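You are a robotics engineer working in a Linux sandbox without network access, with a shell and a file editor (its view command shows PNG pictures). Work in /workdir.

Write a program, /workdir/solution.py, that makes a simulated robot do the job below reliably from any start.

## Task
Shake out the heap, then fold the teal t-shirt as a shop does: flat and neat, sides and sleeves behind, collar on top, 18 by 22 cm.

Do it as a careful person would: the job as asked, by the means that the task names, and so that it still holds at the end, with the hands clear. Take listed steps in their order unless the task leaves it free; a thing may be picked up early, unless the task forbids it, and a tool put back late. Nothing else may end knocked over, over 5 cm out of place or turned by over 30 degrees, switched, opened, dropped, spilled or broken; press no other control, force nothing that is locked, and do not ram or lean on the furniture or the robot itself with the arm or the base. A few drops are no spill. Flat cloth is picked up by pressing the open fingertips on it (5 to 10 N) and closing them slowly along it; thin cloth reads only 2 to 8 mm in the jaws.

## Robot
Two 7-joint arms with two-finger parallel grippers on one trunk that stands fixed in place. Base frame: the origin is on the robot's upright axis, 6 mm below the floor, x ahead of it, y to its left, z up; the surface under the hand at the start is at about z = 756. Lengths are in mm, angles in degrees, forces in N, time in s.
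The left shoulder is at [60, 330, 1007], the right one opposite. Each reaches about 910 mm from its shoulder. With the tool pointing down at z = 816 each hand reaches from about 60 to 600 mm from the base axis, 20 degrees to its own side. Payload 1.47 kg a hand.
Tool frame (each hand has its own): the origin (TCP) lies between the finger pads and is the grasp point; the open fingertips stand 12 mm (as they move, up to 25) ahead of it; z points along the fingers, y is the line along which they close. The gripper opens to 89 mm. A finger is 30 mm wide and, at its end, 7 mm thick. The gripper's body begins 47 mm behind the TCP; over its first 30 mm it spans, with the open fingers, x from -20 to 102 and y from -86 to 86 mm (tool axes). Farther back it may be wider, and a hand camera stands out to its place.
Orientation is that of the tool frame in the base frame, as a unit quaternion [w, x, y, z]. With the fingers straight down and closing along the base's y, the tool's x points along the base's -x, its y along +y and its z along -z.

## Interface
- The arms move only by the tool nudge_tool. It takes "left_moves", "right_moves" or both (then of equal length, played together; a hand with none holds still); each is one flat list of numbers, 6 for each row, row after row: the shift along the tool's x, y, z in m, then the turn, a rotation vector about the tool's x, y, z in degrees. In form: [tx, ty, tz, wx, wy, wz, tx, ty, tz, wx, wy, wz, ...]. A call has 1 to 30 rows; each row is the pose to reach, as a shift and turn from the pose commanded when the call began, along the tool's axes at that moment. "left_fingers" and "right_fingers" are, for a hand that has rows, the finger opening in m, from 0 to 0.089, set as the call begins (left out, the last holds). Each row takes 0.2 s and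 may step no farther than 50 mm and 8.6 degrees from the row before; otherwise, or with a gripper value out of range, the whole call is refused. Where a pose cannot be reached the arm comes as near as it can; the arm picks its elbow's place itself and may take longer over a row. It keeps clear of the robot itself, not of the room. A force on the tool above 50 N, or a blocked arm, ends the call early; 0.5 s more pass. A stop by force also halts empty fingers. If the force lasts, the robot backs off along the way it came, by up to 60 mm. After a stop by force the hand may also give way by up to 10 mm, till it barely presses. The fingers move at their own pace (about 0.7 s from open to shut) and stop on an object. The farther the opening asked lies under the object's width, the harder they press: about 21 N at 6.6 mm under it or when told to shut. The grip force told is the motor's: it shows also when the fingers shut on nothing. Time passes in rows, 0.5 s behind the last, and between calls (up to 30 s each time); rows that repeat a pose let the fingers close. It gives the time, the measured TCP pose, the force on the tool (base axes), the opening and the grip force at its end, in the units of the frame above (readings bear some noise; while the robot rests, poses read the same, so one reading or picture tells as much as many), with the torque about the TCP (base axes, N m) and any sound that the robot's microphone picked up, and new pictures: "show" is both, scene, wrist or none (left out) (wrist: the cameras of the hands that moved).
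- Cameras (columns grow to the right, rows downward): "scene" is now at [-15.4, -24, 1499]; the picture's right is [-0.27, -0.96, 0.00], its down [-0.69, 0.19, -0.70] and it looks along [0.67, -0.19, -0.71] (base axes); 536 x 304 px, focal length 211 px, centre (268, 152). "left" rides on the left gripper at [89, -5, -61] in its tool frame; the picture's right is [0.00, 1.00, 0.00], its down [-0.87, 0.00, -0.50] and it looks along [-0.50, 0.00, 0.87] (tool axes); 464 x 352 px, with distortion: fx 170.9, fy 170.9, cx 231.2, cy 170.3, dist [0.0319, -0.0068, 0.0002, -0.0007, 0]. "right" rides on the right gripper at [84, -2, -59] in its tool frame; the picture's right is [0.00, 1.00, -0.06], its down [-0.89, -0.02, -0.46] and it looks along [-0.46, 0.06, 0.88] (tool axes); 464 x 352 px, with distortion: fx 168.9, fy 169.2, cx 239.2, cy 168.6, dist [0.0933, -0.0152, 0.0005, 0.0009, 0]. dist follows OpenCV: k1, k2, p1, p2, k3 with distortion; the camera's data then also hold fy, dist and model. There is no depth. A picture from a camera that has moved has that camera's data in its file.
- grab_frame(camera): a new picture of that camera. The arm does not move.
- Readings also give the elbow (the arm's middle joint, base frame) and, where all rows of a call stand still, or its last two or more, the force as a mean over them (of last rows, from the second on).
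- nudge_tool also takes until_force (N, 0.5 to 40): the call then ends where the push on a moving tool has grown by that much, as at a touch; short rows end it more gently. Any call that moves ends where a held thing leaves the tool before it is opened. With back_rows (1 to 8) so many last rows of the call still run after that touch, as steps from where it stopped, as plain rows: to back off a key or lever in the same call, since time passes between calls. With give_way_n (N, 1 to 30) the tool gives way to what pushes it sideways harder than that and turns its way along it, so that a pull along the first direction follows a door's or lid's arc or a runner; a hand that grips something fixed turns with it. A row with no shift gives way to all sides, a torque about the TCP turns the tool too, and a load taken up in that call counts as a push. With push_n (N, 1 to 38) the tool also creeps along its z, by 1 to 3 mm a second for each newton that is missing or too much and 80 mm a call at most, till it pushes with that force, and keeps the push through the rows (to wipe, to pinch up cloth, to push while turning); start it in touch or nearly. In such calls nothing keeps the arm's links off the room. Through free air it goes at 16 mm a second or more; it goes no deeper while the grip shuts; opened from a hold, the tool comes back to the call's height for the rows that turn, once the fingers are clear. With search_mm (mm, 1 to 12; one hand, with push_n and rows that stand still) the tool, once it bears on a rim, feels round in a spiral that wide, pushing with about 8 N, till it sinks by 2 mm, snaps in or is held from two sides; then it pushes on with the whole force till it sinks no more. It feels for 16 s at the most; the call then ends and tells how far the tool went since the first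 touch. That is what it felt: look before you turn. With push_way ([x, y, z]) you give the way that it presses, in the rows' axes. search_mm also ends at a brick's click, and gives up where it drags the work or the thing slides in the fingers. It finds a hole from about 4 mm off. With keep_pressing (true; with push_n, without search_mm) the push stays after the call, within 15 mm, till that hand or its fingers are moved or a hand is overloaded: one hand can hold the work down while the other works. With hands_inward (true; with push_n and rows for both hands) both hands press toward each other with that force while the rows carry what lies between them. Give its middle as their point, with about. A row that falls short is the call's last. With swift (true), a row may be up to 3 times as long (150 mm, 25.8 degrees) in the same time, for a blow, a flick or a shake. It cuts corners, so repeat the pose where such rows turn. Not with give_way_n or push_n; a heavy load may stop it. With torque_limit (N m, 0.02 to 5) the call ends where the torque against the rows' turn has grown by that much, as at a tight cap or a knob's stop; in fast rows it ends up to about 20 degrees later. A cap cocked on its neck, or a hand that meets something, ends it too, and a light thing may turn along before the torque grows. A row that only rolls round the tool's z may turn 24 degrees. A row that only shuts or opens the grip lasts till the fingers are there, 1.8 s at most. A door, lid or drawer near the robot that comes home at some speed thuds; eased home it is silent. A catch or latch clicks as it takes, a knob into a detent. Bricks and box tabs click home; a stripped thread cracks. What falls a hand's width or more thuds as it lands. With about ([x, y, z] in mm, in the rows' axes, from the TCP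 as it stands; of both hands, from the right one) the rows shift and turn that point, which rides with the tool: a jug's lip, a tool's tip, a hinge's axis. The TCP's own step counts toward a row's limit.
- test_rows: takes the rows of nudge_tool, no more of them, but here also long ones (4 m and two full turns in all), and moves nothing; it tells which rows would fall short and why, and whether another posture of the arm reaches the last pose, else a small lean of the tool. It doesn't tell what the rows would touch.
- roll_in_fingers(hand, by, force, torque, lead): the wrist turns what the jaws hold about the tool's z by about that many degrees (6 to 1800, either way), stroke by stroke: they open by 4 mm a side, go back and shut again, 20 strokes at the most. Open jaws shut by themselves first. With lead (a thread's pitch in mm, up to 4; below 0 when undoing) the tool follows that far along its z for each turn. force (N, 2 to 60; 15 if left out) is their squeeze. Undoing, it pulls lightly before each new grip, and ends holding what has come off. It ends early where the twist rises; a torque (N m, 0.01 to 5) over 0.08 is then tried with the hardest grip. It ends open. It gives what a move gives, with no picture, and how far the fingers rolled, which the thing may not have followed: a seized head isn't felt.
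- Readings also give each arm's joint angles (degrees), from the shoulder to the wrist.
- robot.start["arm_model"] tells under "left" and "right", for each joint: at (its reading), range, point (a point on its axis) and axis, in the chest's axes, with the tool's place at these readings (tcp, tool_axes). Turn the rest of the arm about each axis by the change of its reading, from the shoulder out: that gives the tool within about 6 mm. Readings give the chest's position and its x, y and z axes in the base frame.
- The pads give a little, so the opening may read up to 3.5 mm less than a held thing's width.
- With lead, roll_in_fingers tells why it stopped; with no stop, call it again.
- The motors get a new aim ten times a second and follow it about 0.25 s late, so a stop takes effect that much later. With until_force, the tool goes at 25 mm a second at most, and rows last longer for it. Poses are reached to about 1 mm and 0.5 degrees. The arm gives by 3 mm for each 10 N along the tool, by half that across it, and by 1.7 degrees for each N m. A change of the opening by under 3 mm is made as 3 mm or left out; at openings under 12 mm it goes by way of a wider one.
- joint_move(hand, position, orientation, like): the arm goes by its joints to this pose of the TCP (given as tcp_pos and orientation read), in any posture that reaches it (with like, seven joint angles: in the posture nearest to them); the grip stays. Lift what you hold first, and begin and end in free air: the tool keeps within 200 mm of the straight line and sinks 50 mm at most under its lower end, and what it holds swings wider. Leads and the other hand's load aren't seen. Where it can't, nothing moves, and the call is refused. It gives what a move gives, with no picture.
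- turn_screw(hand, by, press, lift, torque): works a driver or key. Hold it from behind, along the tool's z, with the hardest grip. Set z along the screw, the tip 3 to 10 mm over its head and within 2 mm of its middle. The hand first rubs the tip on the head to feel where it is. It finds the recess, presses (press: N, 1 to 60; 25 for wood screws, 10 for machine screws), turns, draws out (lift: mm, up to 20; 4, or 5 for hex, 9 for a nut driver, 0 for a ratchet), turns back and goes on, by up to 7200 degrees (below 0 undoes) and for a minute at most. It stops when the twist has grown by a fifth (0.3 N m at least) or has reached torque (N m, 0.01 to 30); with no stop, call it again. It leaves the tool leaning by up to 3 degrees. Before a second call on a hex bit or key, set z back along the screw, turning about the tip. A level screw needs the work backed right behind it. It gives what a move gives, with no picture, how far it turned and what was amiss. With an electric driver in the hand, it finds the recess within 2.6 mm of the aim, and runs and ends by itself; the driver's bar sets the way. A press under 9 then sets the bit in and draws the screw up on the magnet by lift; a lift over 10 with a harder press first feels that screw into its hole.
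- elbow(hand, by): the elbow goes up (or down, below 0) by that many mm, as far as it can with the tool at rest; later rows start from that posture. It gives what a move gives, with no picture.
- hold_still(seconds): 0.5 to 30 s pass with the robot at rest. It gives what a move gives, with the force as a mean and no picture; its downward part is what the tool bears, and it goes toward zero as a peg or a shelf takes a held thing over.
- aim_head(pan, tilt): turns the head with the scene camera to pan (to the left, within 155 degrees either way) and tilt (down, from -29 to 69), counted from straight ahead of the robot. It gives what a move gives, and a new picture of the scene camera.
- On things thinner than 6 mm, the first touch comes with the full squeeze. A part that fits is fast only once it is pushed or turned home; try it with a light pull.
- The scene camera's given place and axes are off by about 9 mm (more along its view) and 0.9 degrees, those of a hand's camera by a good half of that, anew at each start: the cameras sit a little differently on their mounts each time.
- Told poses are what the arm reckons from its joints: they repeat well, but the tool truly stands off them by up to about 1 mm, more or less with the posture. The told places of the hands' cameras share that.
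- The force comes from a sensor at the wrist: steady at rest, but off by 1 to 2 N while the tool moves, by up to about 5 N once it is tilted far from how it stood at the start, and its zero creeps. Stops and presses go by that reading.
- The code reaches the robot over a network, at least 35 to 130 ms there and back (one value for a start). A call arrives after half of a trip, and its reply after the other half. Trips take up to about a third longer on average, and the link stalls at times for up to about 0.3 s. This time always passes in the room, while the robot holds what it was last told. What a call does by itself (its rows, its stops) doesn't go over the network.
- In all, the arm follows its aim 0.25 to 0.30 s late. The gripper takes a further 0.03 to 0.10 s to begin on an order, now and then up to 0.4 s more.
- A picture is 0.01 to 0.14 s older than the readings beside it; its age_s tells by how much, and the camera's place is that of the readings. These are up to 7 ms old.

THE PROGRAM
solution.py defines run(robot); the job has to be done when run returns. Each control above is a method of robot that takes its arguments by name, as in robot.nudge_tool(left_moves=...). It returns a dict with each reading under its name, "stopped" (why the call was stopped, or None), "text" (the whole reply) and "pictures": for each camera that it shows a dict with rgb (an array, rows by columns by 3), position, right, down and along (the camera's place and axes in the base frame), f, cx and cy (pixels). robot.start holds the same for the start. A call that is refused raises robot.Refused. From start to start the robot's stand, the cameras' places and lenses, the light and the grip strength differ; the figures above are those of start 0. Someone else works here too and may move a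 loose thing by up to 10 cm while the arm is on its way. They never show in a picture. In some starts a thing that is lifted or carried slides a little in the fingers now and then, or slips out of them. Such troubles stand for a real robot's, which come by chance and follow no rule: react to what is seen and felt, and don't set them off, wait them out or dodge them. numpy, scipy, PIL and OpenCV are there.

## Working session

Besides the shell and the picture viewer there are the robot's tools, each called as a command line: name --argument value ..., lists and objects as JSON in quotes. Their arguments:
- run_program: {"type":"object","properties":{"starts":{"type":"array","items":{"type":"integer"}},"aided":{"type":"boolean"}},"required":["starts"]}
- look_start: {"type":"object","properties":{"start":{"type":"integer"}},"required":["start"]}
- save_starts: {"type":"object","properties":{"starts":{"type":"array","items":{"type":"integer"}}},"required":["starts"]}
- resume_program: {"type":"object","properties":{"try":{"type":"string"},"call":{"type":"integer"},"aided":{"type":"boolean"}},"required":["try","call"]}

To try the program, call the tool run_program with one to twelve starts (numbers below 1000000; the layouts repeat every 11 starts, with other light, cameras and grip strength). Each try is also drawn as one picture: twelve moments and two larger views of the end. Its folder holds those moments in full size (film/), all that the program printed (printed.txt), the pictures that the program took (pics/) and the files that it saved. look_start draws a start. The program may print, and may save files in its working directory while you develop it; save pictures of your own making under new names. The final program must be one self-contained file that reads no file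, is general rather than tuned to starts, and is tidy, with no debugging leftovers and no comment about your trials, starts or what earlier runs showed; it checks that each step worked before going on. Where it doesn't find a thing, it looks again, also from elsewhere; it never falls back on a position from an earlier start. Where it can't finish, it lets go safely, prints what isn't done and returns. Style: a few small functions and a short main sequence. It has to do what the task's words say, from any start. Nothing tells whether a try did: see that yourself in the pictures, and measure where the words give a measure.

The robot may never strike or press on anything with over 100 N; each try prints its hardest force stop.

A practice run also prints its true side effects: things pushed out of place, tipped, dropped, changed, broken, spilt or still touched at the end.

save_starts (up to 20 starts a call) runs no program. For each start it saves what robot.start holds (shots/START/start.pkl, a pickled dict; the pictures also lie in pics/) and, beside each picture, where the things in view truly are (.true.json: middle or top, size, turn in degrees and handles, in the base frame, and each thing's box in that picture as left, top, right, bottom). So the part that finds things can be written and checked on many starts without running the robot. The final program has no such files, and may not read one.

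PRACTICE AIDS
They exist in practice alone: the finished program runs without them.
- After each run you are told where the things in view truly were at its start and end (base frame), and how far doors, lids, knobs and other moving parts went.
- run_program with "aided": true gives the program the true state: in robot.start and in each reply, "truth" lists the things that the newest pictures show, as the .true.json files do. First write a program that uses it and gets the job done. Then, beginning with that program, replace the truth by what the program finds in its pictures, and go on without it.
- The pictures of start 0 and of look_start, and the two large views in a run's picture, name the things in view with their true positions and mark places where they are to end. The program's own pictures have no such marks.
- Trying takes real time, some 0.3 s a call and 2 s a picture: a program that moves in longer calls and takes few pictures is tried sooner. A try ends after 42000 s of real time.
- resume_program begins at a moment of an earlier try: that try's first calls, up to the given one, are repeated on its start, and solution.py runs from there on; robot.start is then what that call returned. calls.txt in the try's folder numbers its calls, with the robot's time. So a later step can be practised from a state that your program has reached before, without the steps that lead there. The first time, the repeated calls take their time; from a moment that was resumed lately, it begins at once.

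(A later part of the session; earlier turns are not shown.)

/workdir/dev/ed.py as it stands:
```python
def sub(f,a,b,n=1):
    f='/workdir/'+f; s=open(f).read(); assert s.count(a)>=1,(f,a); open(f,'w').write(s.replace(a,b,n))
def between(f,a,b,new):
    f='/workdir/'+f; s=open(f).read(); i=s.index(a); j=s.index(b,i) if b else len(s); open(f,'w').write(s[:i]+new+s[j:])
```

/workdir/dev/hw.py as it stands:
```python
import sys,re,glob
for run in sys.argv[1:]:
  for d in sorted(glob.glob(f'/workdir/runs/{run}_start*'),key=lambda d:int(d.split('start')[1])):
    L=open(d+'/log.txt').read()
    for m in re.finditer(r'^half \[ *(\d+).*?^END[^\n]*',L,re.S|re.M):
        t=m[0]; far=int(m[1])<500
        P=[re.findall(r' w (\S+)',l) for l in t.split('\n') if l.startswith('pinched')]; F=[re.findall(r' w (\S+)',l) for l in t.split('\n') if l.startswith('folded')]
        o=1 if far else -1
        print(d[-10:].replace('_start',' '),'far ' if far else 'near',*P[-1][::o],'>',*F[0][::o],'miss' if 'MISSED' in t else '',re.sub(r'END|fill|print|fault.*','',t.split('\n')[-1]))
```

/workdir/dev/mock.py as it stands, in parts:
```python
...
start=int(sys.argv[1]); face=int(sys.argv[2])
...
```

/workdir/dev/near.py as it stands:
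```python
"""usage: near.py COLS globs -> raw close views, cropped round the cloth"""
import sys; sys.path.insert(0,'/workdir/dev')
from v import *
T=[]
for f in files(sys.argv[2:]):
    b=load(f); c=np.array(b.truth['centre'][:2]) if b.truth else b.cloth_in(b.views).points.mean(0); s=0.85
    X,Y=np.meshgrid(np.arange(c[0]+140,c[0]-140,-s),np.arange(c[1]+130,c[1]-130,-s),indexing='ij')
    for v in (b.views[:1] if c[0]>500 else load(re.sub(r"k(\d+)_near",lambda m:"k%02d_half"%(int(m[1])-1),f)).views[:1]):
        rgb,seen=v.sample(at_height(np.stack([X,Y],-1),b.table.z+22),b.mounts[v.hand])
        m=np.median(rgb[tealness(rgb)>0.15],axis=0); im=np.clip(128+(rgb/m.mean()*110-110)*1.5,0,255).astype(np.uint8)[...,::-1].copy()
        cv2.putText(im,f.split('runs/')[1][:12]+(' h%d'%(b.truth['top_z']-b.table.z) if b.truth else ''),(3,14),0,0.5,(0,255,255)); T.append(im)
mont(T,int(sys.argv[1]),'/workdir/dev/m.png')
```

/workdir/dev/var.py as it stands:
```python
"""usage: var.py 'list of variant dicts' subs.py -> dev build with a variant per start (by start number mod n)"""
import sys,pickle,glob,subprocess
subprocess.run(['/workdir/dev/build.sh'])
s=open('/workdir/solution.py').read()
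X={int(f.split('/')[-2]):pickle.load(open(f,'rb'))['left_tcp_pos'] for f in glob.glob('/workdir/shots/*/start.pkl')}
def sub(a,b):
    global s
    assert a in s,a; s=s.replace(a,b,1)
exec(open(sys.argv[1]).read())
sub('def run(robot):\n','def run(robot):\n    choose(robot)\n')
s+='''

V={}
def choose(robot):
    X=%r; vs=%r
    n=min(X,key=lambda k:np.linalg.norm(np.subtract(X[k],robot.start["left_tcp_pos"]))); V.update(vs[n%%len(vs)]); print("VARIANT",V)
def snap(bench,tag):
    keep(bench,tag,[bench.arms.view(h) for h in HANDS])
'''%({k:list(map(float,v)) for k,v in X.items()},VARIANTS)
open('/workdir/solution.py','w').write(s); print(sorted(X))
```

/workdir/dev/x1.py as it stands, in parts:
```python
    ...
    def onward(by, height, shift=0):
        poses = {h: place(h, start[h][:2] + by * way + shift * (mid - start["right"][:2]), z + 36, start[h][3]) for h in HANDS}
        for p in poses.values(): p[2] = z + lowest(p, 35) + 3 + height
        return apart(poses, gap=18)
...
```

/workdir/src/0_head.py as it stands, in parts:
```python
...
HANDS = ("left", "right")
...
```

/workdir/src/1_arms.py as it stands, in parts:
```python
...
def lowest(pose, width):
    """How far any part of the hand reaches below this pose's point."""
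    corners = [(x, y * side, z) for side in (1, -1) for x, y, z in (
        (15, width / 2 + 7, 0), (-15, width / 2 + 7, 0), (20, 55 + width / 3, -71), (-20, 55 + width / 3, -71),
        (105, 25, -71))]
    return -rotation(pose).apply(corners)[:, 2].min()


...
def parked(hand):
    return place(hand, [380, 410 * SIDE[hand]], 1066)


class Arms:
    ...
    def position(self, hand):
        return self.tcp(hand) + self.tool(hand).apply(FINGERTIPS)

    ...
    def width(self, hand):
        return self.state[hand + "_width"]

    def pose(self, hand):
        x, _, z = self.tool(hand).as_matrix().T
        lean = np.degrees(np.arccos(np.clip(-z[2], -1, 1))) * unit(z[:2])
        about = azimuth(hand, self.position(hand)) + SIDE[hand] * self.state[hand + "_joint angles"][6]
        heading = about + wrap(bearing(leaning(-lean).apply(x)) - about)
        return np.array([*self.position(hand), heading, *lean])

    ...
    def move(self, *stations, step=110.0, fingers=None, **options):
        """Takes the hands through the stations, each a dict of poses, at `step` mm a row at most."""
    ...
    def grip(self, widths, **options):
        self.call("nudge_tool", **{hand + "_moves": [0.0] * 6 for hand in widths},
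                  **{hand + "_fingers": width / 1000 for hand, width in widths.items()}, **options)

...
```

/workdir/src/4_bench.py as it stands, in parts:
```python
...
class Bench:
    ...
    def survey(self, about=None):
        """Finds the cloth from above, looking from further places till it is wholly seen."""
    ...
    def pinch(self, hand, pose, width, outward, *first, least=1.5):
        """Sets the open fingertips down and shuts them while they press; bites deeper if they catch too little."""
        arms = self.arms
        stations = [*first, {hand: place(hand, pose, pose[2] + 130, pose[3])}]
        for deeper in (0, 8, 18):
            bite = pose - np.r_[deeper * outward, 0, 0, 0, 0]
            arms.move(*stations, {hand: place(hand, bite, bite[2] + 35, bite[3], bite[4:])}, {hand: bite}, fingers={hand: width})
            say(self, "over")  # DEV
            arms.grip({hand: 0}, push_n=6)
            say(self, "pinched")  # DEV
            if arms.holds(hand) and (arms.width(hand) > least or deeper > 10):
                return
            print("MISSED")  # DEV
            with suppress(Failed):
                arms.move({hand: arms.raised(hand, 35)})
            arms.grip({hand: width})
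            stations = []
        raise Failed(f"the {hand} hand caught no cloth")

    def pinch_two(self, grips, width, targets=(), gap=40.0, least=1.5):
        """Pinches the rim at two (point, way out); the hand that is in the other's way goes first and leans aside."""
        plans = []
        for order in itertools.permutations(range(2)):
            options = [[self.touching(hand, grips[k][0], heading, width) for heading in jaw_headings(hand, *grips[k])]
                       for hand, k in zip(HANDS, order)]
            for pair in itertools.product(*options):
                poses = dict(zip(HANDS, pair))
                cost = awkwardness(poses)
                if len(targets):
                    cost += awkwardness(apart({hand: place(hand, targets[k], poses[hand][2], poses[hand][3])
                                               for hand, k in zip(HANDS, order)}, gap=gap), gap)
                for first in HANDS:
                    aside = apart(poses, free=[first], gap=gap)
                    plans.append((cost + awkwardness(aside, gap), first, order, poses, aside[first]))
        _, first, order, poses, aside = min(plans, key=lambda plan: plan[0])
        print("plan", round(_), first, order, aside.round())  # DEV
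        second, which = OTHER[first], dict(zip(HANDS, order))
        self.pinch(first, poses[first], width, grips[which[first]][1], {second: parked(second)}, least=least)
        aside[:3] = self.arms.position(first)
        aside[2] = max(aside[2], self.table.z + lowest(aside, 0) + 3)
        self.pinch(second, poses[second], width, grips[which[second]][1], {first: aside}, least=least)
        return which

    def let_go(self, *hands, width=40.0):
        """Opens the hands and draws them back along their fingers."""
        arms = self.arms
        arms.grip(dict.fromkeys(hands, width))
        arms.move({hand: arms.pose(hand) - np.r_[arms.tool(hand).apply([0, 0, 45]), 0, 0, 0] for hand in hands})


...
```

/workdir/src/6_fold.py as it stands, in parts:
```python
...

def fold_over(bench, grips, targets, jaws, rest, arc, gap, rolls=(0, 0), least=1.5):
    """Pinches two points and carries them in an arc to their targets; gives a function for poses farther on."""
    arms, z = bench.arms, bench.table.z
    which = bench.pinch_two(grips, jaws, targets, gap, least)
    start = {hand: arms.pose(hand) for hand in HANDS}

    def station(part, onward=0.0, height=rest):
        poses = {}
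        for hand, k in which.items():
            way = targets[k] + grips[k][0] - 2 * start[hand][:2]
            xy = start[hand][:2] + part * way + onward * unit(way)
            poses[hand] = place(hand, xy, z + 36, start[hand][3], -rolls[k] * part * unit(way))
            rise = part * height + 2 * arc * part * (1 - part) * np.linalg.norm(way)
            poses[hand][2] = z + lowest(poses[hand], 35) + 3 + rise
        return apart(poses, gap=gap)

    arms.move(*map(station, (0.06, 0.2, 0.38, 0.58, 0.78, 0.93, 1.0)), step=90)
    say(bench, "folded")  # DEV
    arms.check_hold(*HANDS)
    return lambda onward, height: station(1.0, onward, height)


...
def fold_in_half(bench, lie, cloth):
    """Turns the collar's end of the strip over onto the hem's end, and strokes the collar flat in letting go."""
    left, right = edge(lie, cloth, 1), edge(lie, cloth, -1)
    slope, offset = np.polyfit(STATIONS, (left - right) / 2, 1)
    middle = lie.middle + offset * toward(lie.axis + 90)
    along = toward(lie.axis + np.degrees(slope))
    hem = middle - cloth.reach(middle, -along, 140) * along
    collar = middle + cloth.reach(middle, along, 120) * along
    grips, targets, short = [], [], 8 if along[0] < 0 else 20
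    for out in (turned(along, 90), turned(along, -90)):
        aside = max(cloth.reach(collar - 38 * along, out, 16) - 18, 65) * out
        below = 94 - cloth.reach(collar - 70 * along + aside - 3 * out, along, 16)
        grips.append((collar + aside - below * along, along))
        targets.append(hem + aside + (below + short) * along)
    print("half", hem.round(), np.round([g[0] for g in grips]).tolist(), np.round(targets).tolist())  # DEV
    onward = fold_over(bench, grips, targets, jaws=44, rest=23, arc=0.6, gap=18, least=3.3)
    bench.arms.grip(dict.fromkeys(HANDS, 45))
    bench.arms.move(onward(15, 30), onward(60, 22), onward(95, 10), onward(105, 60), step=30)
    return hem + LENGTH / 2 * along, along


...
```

View /workdir/dev/m.png

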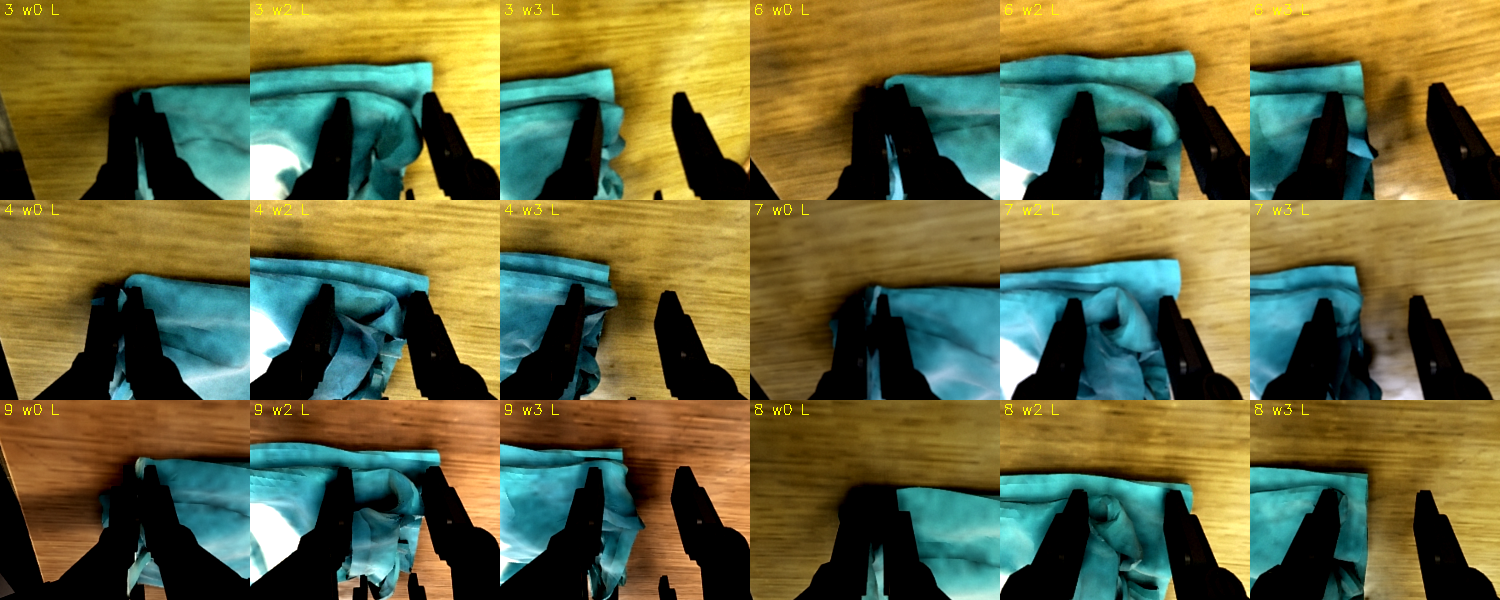

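```bash
cd /workdir && cp -r src dev/old/src_022 && PYTHONPATH=dev python - <<'EOF'
from ed import *
f='src/4_bench.py'
sub(f,'''shuts them while they press; bites deeper if they catch too little."""''','''shuts them while they press; tells how much deeper they had to bite."""''')
sub(f,'''(arms.width(hand) > least or deeper > 10):
                return
''','''(arms.width(hand) > least or deeper > 10):
                return deeper
''')
between(f,'    def pinch_two(','        plans = []','''    def pinch_two(self, grips, width, targets=(), gap=40.0, least=1.5, drag=0.0):
        """Pinches the rim at two (point, way out); tells for each hand which it took, and how much deeper.

        The hand that is in the other's way goes first and leans aside. Its pinch draws the cloth out by `drag`.
        """
''')
between(f,'        self.pinch(first, poses[first]','    def let_go(','''        ways = {hand: grips[k][1] for hand, k in which.items()}
        deeper = {first: self.pinch(first, poses[first], width, ways[first], {second: parked(second)}, least=least)}
        aside[:3] = self.arms.position(first)
        aside[2] = max(aside[2], self.table.z + lowest(aside, 0) + 3)
        poses[second][:2] += drag * ways[second]
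        deeper[second] = self.pinch(second, poses[second], width, ways[second], {first: aside}, least=least)
        return which, deeper

''')
f='src/6_fold.py'
sub(f,'gap, rolls=(0, 0), least=1.5):','gap, rolls=(0, 0), **pinching):')
sub(f,'which = bench.pinch_two(grips, jaws, targets, gap, least)','which, deeper = bench.pinch_two(grips, jaws, targets, gap, **pinching)')
sub(f,'way = targets[k] + grips[k][0] - 2 * start[hand][:2]','way = targets[k] + deeper[hand] * grips[k][1] - start[hand][:2]')
sub(f,'least=3.3)','least=3.3, drag=10)')
sub(f,"8 if along[0] < 0 else 20","3 if along[0] < 0 else 14")
EOF
cat > dev/s2.py <<'EOF'
VARIANTS=[dict(open=45),dict(open=70)]
sub("    start = {hand: arms.pose(hand) for hand in HANDS}\n","    start = {hand: arms.pose(hand) for hand in HANDS}\n    if jaws == 44: snap(bench, 'w0')\n")
sub("""    bench.arms.grip(dict.fromkeys(HANDS, 45))
    bench.arms.move(onward(15, 30), onward(60, 22), onward(95, 10), onward(105, 60), step=30)
""","""    bench.arms.grip(dict.fromkeys(HANDS, V['open']))
    snap(bench, 'w2')
    if V['open']==45: bench.arms.move(onward(15, 30), onward(60, 22), onward(95, 10), onward(105, 60), step=30)
    else: bench.arms.move(onward(10, 21), onward(28, 25), onward(72, 17), onward(107, 5), onward(117, 55), step=30)
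""")
sub("    allowed = 1.0\n","    allowed = 100.0\n")
sub("LAST_BEGINNING = 1100.0","LAST_BEGINNING = 60.0")
sub("    for _ in range(8):\n        cloth = bench.survey()","    for _ in range(5):\n        cloth = bench.survey()")
EOF
python dev/var.py dev/s2.py >/dev/null; for f in 0 1; do python dev/mock.py 1 $f 2>&1 | grep 'VAR\|Error\|END\|^folded\|^half\|fail' | cut -c1-140; done; grep -A2 '^fit' runs/022_start2/log.txt | grep '^fit\|slender' | tail -4 | cut -c1-150
```

```text
VARIANT {'open': 70}
folded    t 79.5 r 3 | l [604, -24, 783, 0, 7, 20] w 4 F [0.0, 0.0, 0.0] | r [312, 48, 773, 0, 14, 21] w 4 F [0.0, 0.0, 0.0]
folded    t 94.5 r 3 | l [312, -39, 773, 0, 14, -21] w 4 F [0.0, 0.0, 0.0] | r [605, 32, 783, 0, 5, -22] w 4 F [0.0, 0.0, 0.0]
half [296.  -1.] [[695.0, 71.0], [695.0, -71.0]] [[334.0, 70.0], [335.0, -72.0]]
folded    t 109.7 r 4 | l [334, 70, 782, 90, 0, 0] w 4 F [0.0, 0.0, 0.0] | r [335, -72, 782, -90, 0, 0] w 4 F [0.0, 0.0, 0.0]
END 218 x 178 fill 1.00 print 5060 h 35 fault 0.13
VARIANT {'open': 70}
folded    t 80.1 r 3 | l [415, 26, 783, 0, 0, -25] w 4 F [0.0, 0.0, 0.0] | r [708, -48, 774, 0, 2, 1] w 4 F [0.0, 0.0, 0.0]
folded    t 95.5 r 3 | l [707, 42, 774, 0, 2, -1] w 4 F [0.0, 0.0, 0.0] | r [415, -34, 783, 0, 0, 25] w 4 F [0.0, 0.0, 0.0]
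half [723.   0.] [[324.0, -73.0], [325.0, 71.0]] [[697.0, -72.0], [696.0, 72.0]]
folded    t 110.3 r 4 | l [696, 72, 782, 90, 0, 0] w 4 F [0.0, 0.0, 0.0] | r [697, -72, 782, -90, 0, 0] w 4 F [0.0, 0.0, 0.0]
END 220 x 179 fill 0.99 print 5060 h 35 fault 0.09
fit 2.7 12.7 size 0.959 axis 175 crease 1000 0 | 2.7 12.7 size 0.959 axis 175 crease 1000 0 | print 0.0 sleeve 19
  slender 0.967
fit 2.7 16.3 size 0.957 axis 177 crease 1000 0 | 2.7 16.3 size 0.957 axis 177 crease 1000 0 | print 0.0 sleeve 17
  slender 0.963
```

run_program --starts '[1,3,4,5,6,7,8,9,12,16,17,18]' --aided true

```text
start 1: the program ran to its end; ended at 158 s after 92 calls; force stops 0; side effects: none; picture: runs/023_start1/film.png
truly, at the start (base frame, mm): teal t-shirt middle [576.0, -271.0, 787.0], its own corners (two of the hem, then the upper outer ends) [[495.0, -270.0, 755.0], [567.0, -265.0, 755.0], [610.0, -376.0, 755.0], [528.0, -190.0, 755.0]], the middle of its top edge [659.0, -303.0, 757.0], 20% lying open
truly, at the end (base frame, mm): teal t-shirt middle [616.0, -8.0, 767.0], its own corners (two of the hem, then the upper outer ends) [[711.0, 6.0, 765.0], [703.0, -43.0, 765.0], [631.0, 38.0, 775.0], [616.0, -8.0, 759.0]], the middle of its top edge [729.0, -19.0, 757.0], 25% lying open

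start 3: the program ran to its end; ended at 191 s after 112 calls; force stops 0; side effects: none; picture: runs/023_start3/film.png
truly, at the start (base frame, mm): teal t-shirt middle [616.0, -201.0, 790.0], its own corners (two of the hem, then the upper outer ends) [[535.0, -198.0, 758.0], [607.0, -194.0, 758.0], [650.0, -306.0, 758.0], [568.0, -119.0, 758.0]], the middle of its top edge [698.0, -233.0, 760.0], 20% lying open
truly, at the end (base frame, mm): teal t-shirt middle [669.0, 11.0, 771.0], its own corners (two of the hem, then the upper outer ends) [[762.0, 26.0, 766.0], [761.0, 5.0, 772.0], [685.0, 40.0, 772.0], [670.0, -24.0, 766.0]], the middle of its top edge [776.0, 23.0, 765.0], 24% lying open

start 4: the program ran to its end; ended at 154 s after 87 calls; force stops 0; side effects: none; picture: runs/023_start4/film.png
truly, at the start (base frame, mm): teal t-shirt middle [600.0, -184.0, 792.0], its own corners (two of the hem, then the upper outer ends) [[519.0, -192.0, 760.0], [590.0, -179.0, 760.0], [646.0, -284.0, 760.0], [542.0, -109.0, 760.0]], the middle of its top edge [685.0, -206.0, 762.0], 20% lying open
truly, at the end (base frame, mm): teal t-shirt middle [614.0, 3.0, 773.0], its own corners (two of the hem, then the upper outer ends) [[706.0, 22.0, 767.0], [699.0, -24.0, 768.0], [628.0, 44.0, 773.0], [608.0, -7.0, 764.0]], the middle of its top edge [725.0, 4.0, 763.0], 24% lying open

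start 5: the program ran to its end; ended at 144 s after 88 calls; force stops 0; side effects: none; picture: runs/023_start5/film.png
truly, at the start (base frame, mm): teal t-shirt middle [609.0, -190.0, 780.0], its own corners (two of the hem, then the upper outer ends) [[690.0, -179.0, 748.0], [619.0, -195.0, 748.0], [559.0, -92.0, 748.0], [670.0, -263.0, 748.0]], the middle of its top edge [523.0, -172.0, 750.0], 20% lying open
truly, at the end (base frame, mm): teal t-shirt middle [622.0, 0.0, 760.0], its own corners (two of the hem, then the upper outer ends) [[712.0, 13.0, 764.0], [704.0, -24.0, 755.0], [639.0, 44.0, 762.0], [617.0, -46.0, 754.0]], the middle of its top edge [732.0, 10.0, 749.0], 26% lying open

start 6: the program ran to its end; ended at 155 s after 88 calls; force stops 0; side effects: none; picture: runs/023_start6/film.png
truly, at the start (base frame, mm): teal t-shirt middle [602.0, -182.0, 780.0], its own corners (two of the hem, then the upper outer ends) [[682.0, -170.0, 748.0], [612.0, -187.0, 748.0], [551.0, -84.0, 748.0], [663.0, -254.0, 748.0]], the middle of its top edge [516.0, -164.0, 750.0], 20% lying open
truly, at the end (base frame, mm): teal t-shirt middle [613.0, -11.0, 761.0], its own corners (two of the hem, then the upper outer ends) [[710.0, 4.0, 760.0], [695.0, -40.0, 765.0], [618.0, 18.0, 765.0], [605.0, -51.0, 757.0]], the middle of its top edge [720.0, -20.0, 753.0], 25% lying open

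start 7: the program ran to its end; ended at 219 s after 122 calls; force stops 0; side effects: none; picture: runs/023_start7/film.png
truly, at the start (base frame, mm): teal t-shirt middle [602.0, -129.0, 782.0], its own corners (two of the hem, then the upper outer ends) [[523.0, -144.0, 751.0], [592.0, -125.0, 751.0], [658.0, -225.0, 750.0], [539.0, -60.0, 750.0]], the middle of its top edge [690.0, -143.0, 752.0], 20% lying open
truly, at the end (base frame, mm): teal t-shirt middle [619.0, 13.0, 762.0], its own corners (two of the hem, then the upper outer ends) [[705.0, 56.0, 768.0], [703.0, 1.0, 761.0], [633.0, 73.0, 766.0], [625.0, -24.0, 760.0]], the middle of its top edge [721.0, 21.0, 754.0], 26% lying open

start 8: the program ran to its end; ended at 169 s after 96 calls; force stops 0; side effects: none; picture: runs/023_start8/film.png
truly, at the start (base frame, mm): teal t-shirt middle [572.0, -233.0, 788.0], its own corners (two of the hem, then the upper outer ends) [[653.0, -230.0, 756.0], [581.0, -239.0, 756.0], [532.0, -130.0, 756.0], [624.0, -311.0, 756.0]], the middle of its top edge [488.0, -205.0, 758.0], 20% lying open
truly, at the end (base frame, mm): teal t-shirt middle [608.0, -20.0, 768.0], its own corners (two of the hem, then the upper outer ends) [[704.0, -29.0, 771.0], [698.0, -51.0, 764.0], [615.0, 11.0, 768.0], [612.0, -78.0, 764.0]], the middle of its top edge [718.0, -15.0, 766.0], 25% lying open

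start 9: the program ran to its end; ended at 155 s after 88 calls; force stops 0; side effects: none; picture: runs/023_start9/film.png
truly, at the start (base frame, mm): teal t-shirt middle [561.0, -248.0, 780.0], its own corners (two of the hem, then the upper outer ends) [[642.0, -248.0, 748.0], [570.0, -255.0, 748.0], [524.0, -144.0, 748.0], [611.0, -328.0, 748.0]], the middle of its top edge [478.0, -218.0, 750.0], 20% lying open
truly, at the end (base frame, mm): teal t-shirt middle [617.0, -12.0, 760.0], its own corners (two of the hem, then the upper outer ends) [[709.0, 9.0, 760.0], [704.0, -26.0, 755.0], [614.0, 34.0, 760.0], [628.0, -74.0, 756.0]], the middle of its top edge [729.0, 1.0, 750.0], 25% lying open

start 12: the program ran to its end; ended at 171 s after 98 calls; force stops 0; side effects: none; picture: runs/023_start12/film.png
truly, at the start (base frame, mm): teal t-shirt middle [576.0, -271.0, 787.0], its own corners (two of the hem, then the upper outer ends) [[495.0, -270.0, 755.0], [567.0, -265.0, 755.0], [610.0, -376.0, 755.0], [528.0, -190.0, 755.0]], the middle of its top edge [659.0, -303.0, 757.0], 20% lying open
truly, at the end (base frame, mm): teal t-shirt middle [619.0, -7.0, 768.0], its own corners (two of the hem, then the upper outer ends) [[713.0, 9.0, 764.0], [702.0, -37.0, 766.0], [622.0, 38.0, 774.0], [632.0, -2.0, 759.0]], the middle of its top edge [725.0, -12.0, 759.0], 25% lying open

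start 16: the program ran to its end; ended at 145 s after 88 calls; force stops 0; side effects: none; picture: runs/023_start16/film.png
truly, at the start (base frame, mm): teal t-shirt middle [609.0, -190.0, 780.0], its own corners (two of the hem, then the upper outer ends) [[690.0, -179.0, 748.0], [619.0, -195.0, 748.0], [559.0, -92.0, 748.0], [670.0, -263.0, 748.0]], the middle of its top edge [523.0, -172.0, 750.0], 20% lying open
truly, at the end (base frame, mm): teal t-shirt middle [630.0, -13.0, 761.0], its own corners (two of the hem, then the upper outer ends) [[727.0, 4.0, 762.0], [711.0, -44.0, 755.0], [645.0, 23.0, 763.0], [630.0, -82.0, 756.0]], the middle of its top edge [733.0, -12.0, 771.0], 24% lying open

start 17: the program ran to its end; ended at 149 s after 88 calls; force stops 0; side effects: none; picture: runs/023_start17/film.png
truly, at the start (base frame, mm): teal t-shirt middle [602.0, -182.0, 780.0], its own corners (two of the hem, then the upper outer ends) [[682.0, -170.0, 748.0], [612.0, -187.0, 748.0], [551.0, -84.0, 748.0], [663.0, -254.0, 748.0]], the middle of its top edge [516.0, -164.0, 750.0], 20% lying open
truly, at the end (base frame, mm): teal t-shirt middle [615.0, 6.0, 760.0], its own corners (two of the hem, then the upper outer ends) [[704.0, 18.0, 762.0], [711.0, -11.0, 756.0], [618.0, 28.0, 758.0], [648.0, -47.0, 755.0]], the middle of its top edge [718.0, -16.0, 756.0], 24% lying open

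start 18: the program ran to its end; ended at 148 s after 96 calls; force stops 0; side effects: none; picture: runs/023_start18/film.png
truly, at the start (base frame, mm): teal t-shirt middle [602.0, -129.0, 782.0], its own corners (two of the hem, then the upper outer ends) [[523.0, -144.0, 751.0], [592.0, -125.0, 751.0], [658.0, -225.0, 750.0], [539.0, -60.0, 750.0]], the middle of its top edge [690.0, -143.0, 752.0], 20% lying open
truly, at the end (base frame, mm): teal t-shirt middle [606.0, -2.0, 763.0], its own corners (two of the hem, then the upper outer ends) [[697.0, -2.0, 763.0], [691.0, -40.0, 761.0], [624.0, 48.0, 767.0], [614.0, -36.0, 765.0]], the middle of its top edge [720.0, -11.0, 757.0], 25% lying open
```

```bash
cd /workdir; python dev/hw.py 023 | sed 's/  */ /g; s/ x /x/'; sed -i 's/; s=0.85/; s=1.0/' dev/near.py; python dev/near.py 6 023_start{4,6,8,12,16,18,1,3,5,7,9,17}/k*_near.pkl
```

```text
023 1 near 5.5 3.5 > 5.2 3.5 224x184 0.93 8596 h 32 
023 3 near 4.1 5.5 > 4.1 5.2 212x175 0.93 9972 h 38 
023 4 near 4.8 4.0 > 4.0 4.0 212x174 0.94 9956 h 38 
023 5 near 5.2 3.6 > 4.3 3.6 224x178 0.91 9144 h 34 
023 6 near 3.9 4.5 > 3.9 3.9 218x181 0.92 9592 h 36 
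023 7 near 7.1 6.0 > 3.9 5.5 222x189 0.92 9156 h 33 
023 8 near 4.9 5.9 > 4.5 3.5 213x179 0.94 9404 h 30 
023 9 near 4.0 4.8 > 3.5 4.4 223x178 0.92 9548 h 38 
23 12 near 4.3 4.3 > 4.3 4.3 218x179 0.93 9360 h 42 
23 16 near 7.0 3.8 > 4.8 3.8 215x179 0.88 9424 h 39 
23 17 near 6.8 3.7 > 5.4 3.7 214x172 0.95 8976 h 39 
23 18 near 5.7 4.7 > 4.4 4.7 216x183 0.93 9236 h 34 
```

View /workdir/dev/m.png

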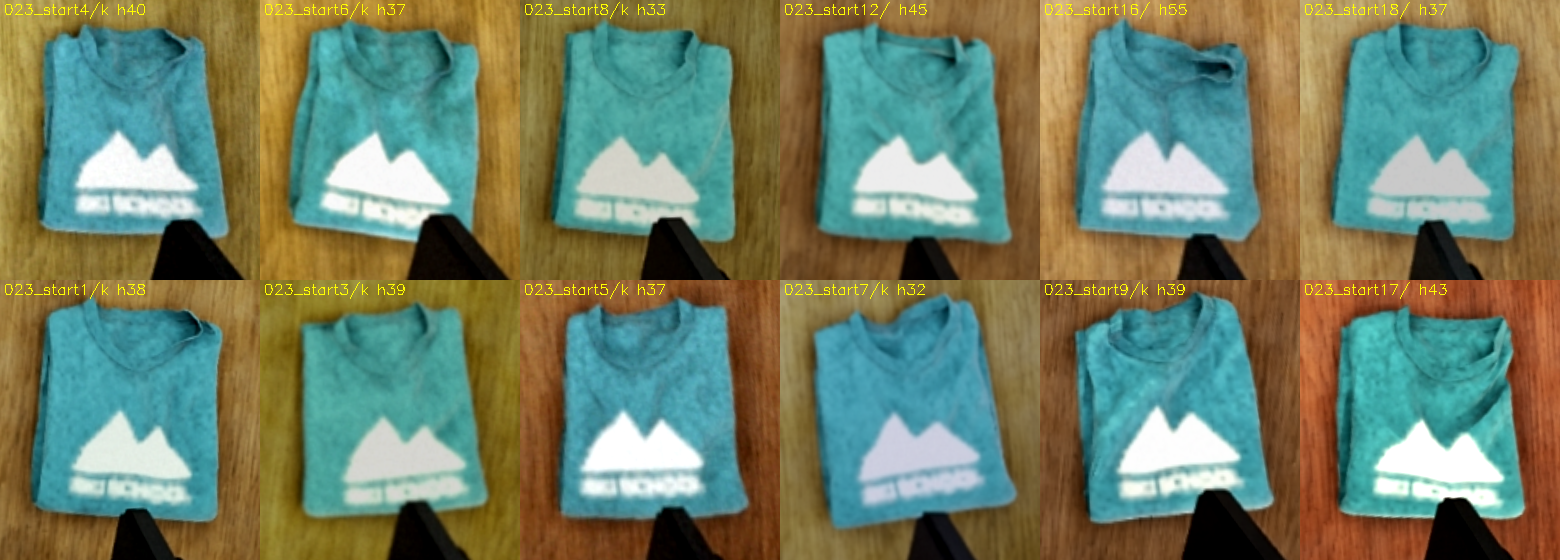

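```bash
cd /workdir && ls src dev && wc -l src/*.py && cat dev/build.sh && cat dev/s2.py dev/var.py
```

```text
dev:
base.py
build.sh
cam.py
drag.py
e1.py
e2.py
e3.py
e4.py
ed.py
edges.sh
g.py
g2.py
h.py
hooks.py
hw.py
m.png
m2.png
mock.py
mont.py
near.py
old
rel.py
s1.py
s2.py
slip.py
sum.py
sym.py
sym2.py
t_c.py
t_cal.py
t_fit.py
t_h.py
t_h2.py
t_h3.py
t_h4.py
t_sh.py
t_tpl.py
tr.py
v.py
var.py
variant.py
view.py
w.py
x1.py
z.py

src:
0_head.py
1_arms.py
2_vision.py
3_shape.py
4_bench.py
5_spread.py
6_fold.py
   39 src/0_head.py
  205 src/1_arms.py
  168 src/2_vision.py
  143 src/3_shape.py
  182 src/4_bench.py
  221 src/5_spread.py
  150 src/6_fold.py
 1108 total
#!/bin/bash
cd /workdir
if [ "$1" = final ]; then cat src/*.py | grep -v '# DEV$' > solution.py
else cat src/*.py dev/hooks.py $@ > solution.py; fi
VARIANTS=[dict(open=45),dict(open=70)]
sub("    start = {hand: arms.pose(hand) for hand in HANDS}\n","    start = {hand: arms.pose(hand) for hand in HANDS}\n    if jaws == 44: snap(bench, 'w0')\n")
sub("""    bench.arms.grip(dict.fromkeys(HANDS, 45))
    bench.arms.move(onward(15, 30), onward(60, 22), onward(95, 10), onward(105, 60), step=30)
""","""    bench.arms.grip(dict.fromkeys(HANDS, V['open']))
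    snap(bench, 'w2')
    if V['open']==45: bench.arms.move(onward(15, 30), onward(60, 22), onward(95, 10), onward(105, 60), step=30)
    else: bench.arms.move(onward(10, 21), onward(28, 25), onward(72, 17), onward(107, 5), onward(117, 55), step=30)
""")
sub("    allowed = 1.0\n","    allowed = 100.0\n")
sub("LAST_BEGINNING = 1100.0","LAST_BEGINNING = 60.0")
sub("    for _ in range(8):\n        cloth = bench.survey()","    for _ in range(5):\n        cloth = bench.survey()")
"""usage: var.py 'list of variant dicts' subs.py -> dev build with a variant per start (by start number mod n)"""
import sys,pickle,glob,subprocess
subprocess.run(['/workdir/dev/build.sh'])
s=open('/workdir/solution.py').read()
X={int(f.split('/')[-2]):pickle.load(open(f,'rb'))['left_tcp_pos'] for f in glob.glob('/workdir/shots/*/start.pkl')}
def sub(a,b):
    global s
    assert a in s,a; s=s.replace(a,b,1)
exec(open(sys.argv[1]).read())
sub('def run(robot):\n','def run(robot):\n    choose(robot)\n')
s+='''

V={}
def choose(robot):
    X=%r; vs=%r
    n=min(X,key=lambda k:np.linalg.norm(np.subtract(X[k],robot.start["left_tcp_pos"]))); V.update(vs[n%%len(vs)]); print("VARIANT",V)
def snap(bench,tag):
    keep(bench,tag,[bench.arms.view(h) for h in HANDS])
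'''%({k:list(map(float,v)) for k,v in X.items()},VARIANTS)
open('/workdir/solution.py','w').write(s); print(sorted(X))
```

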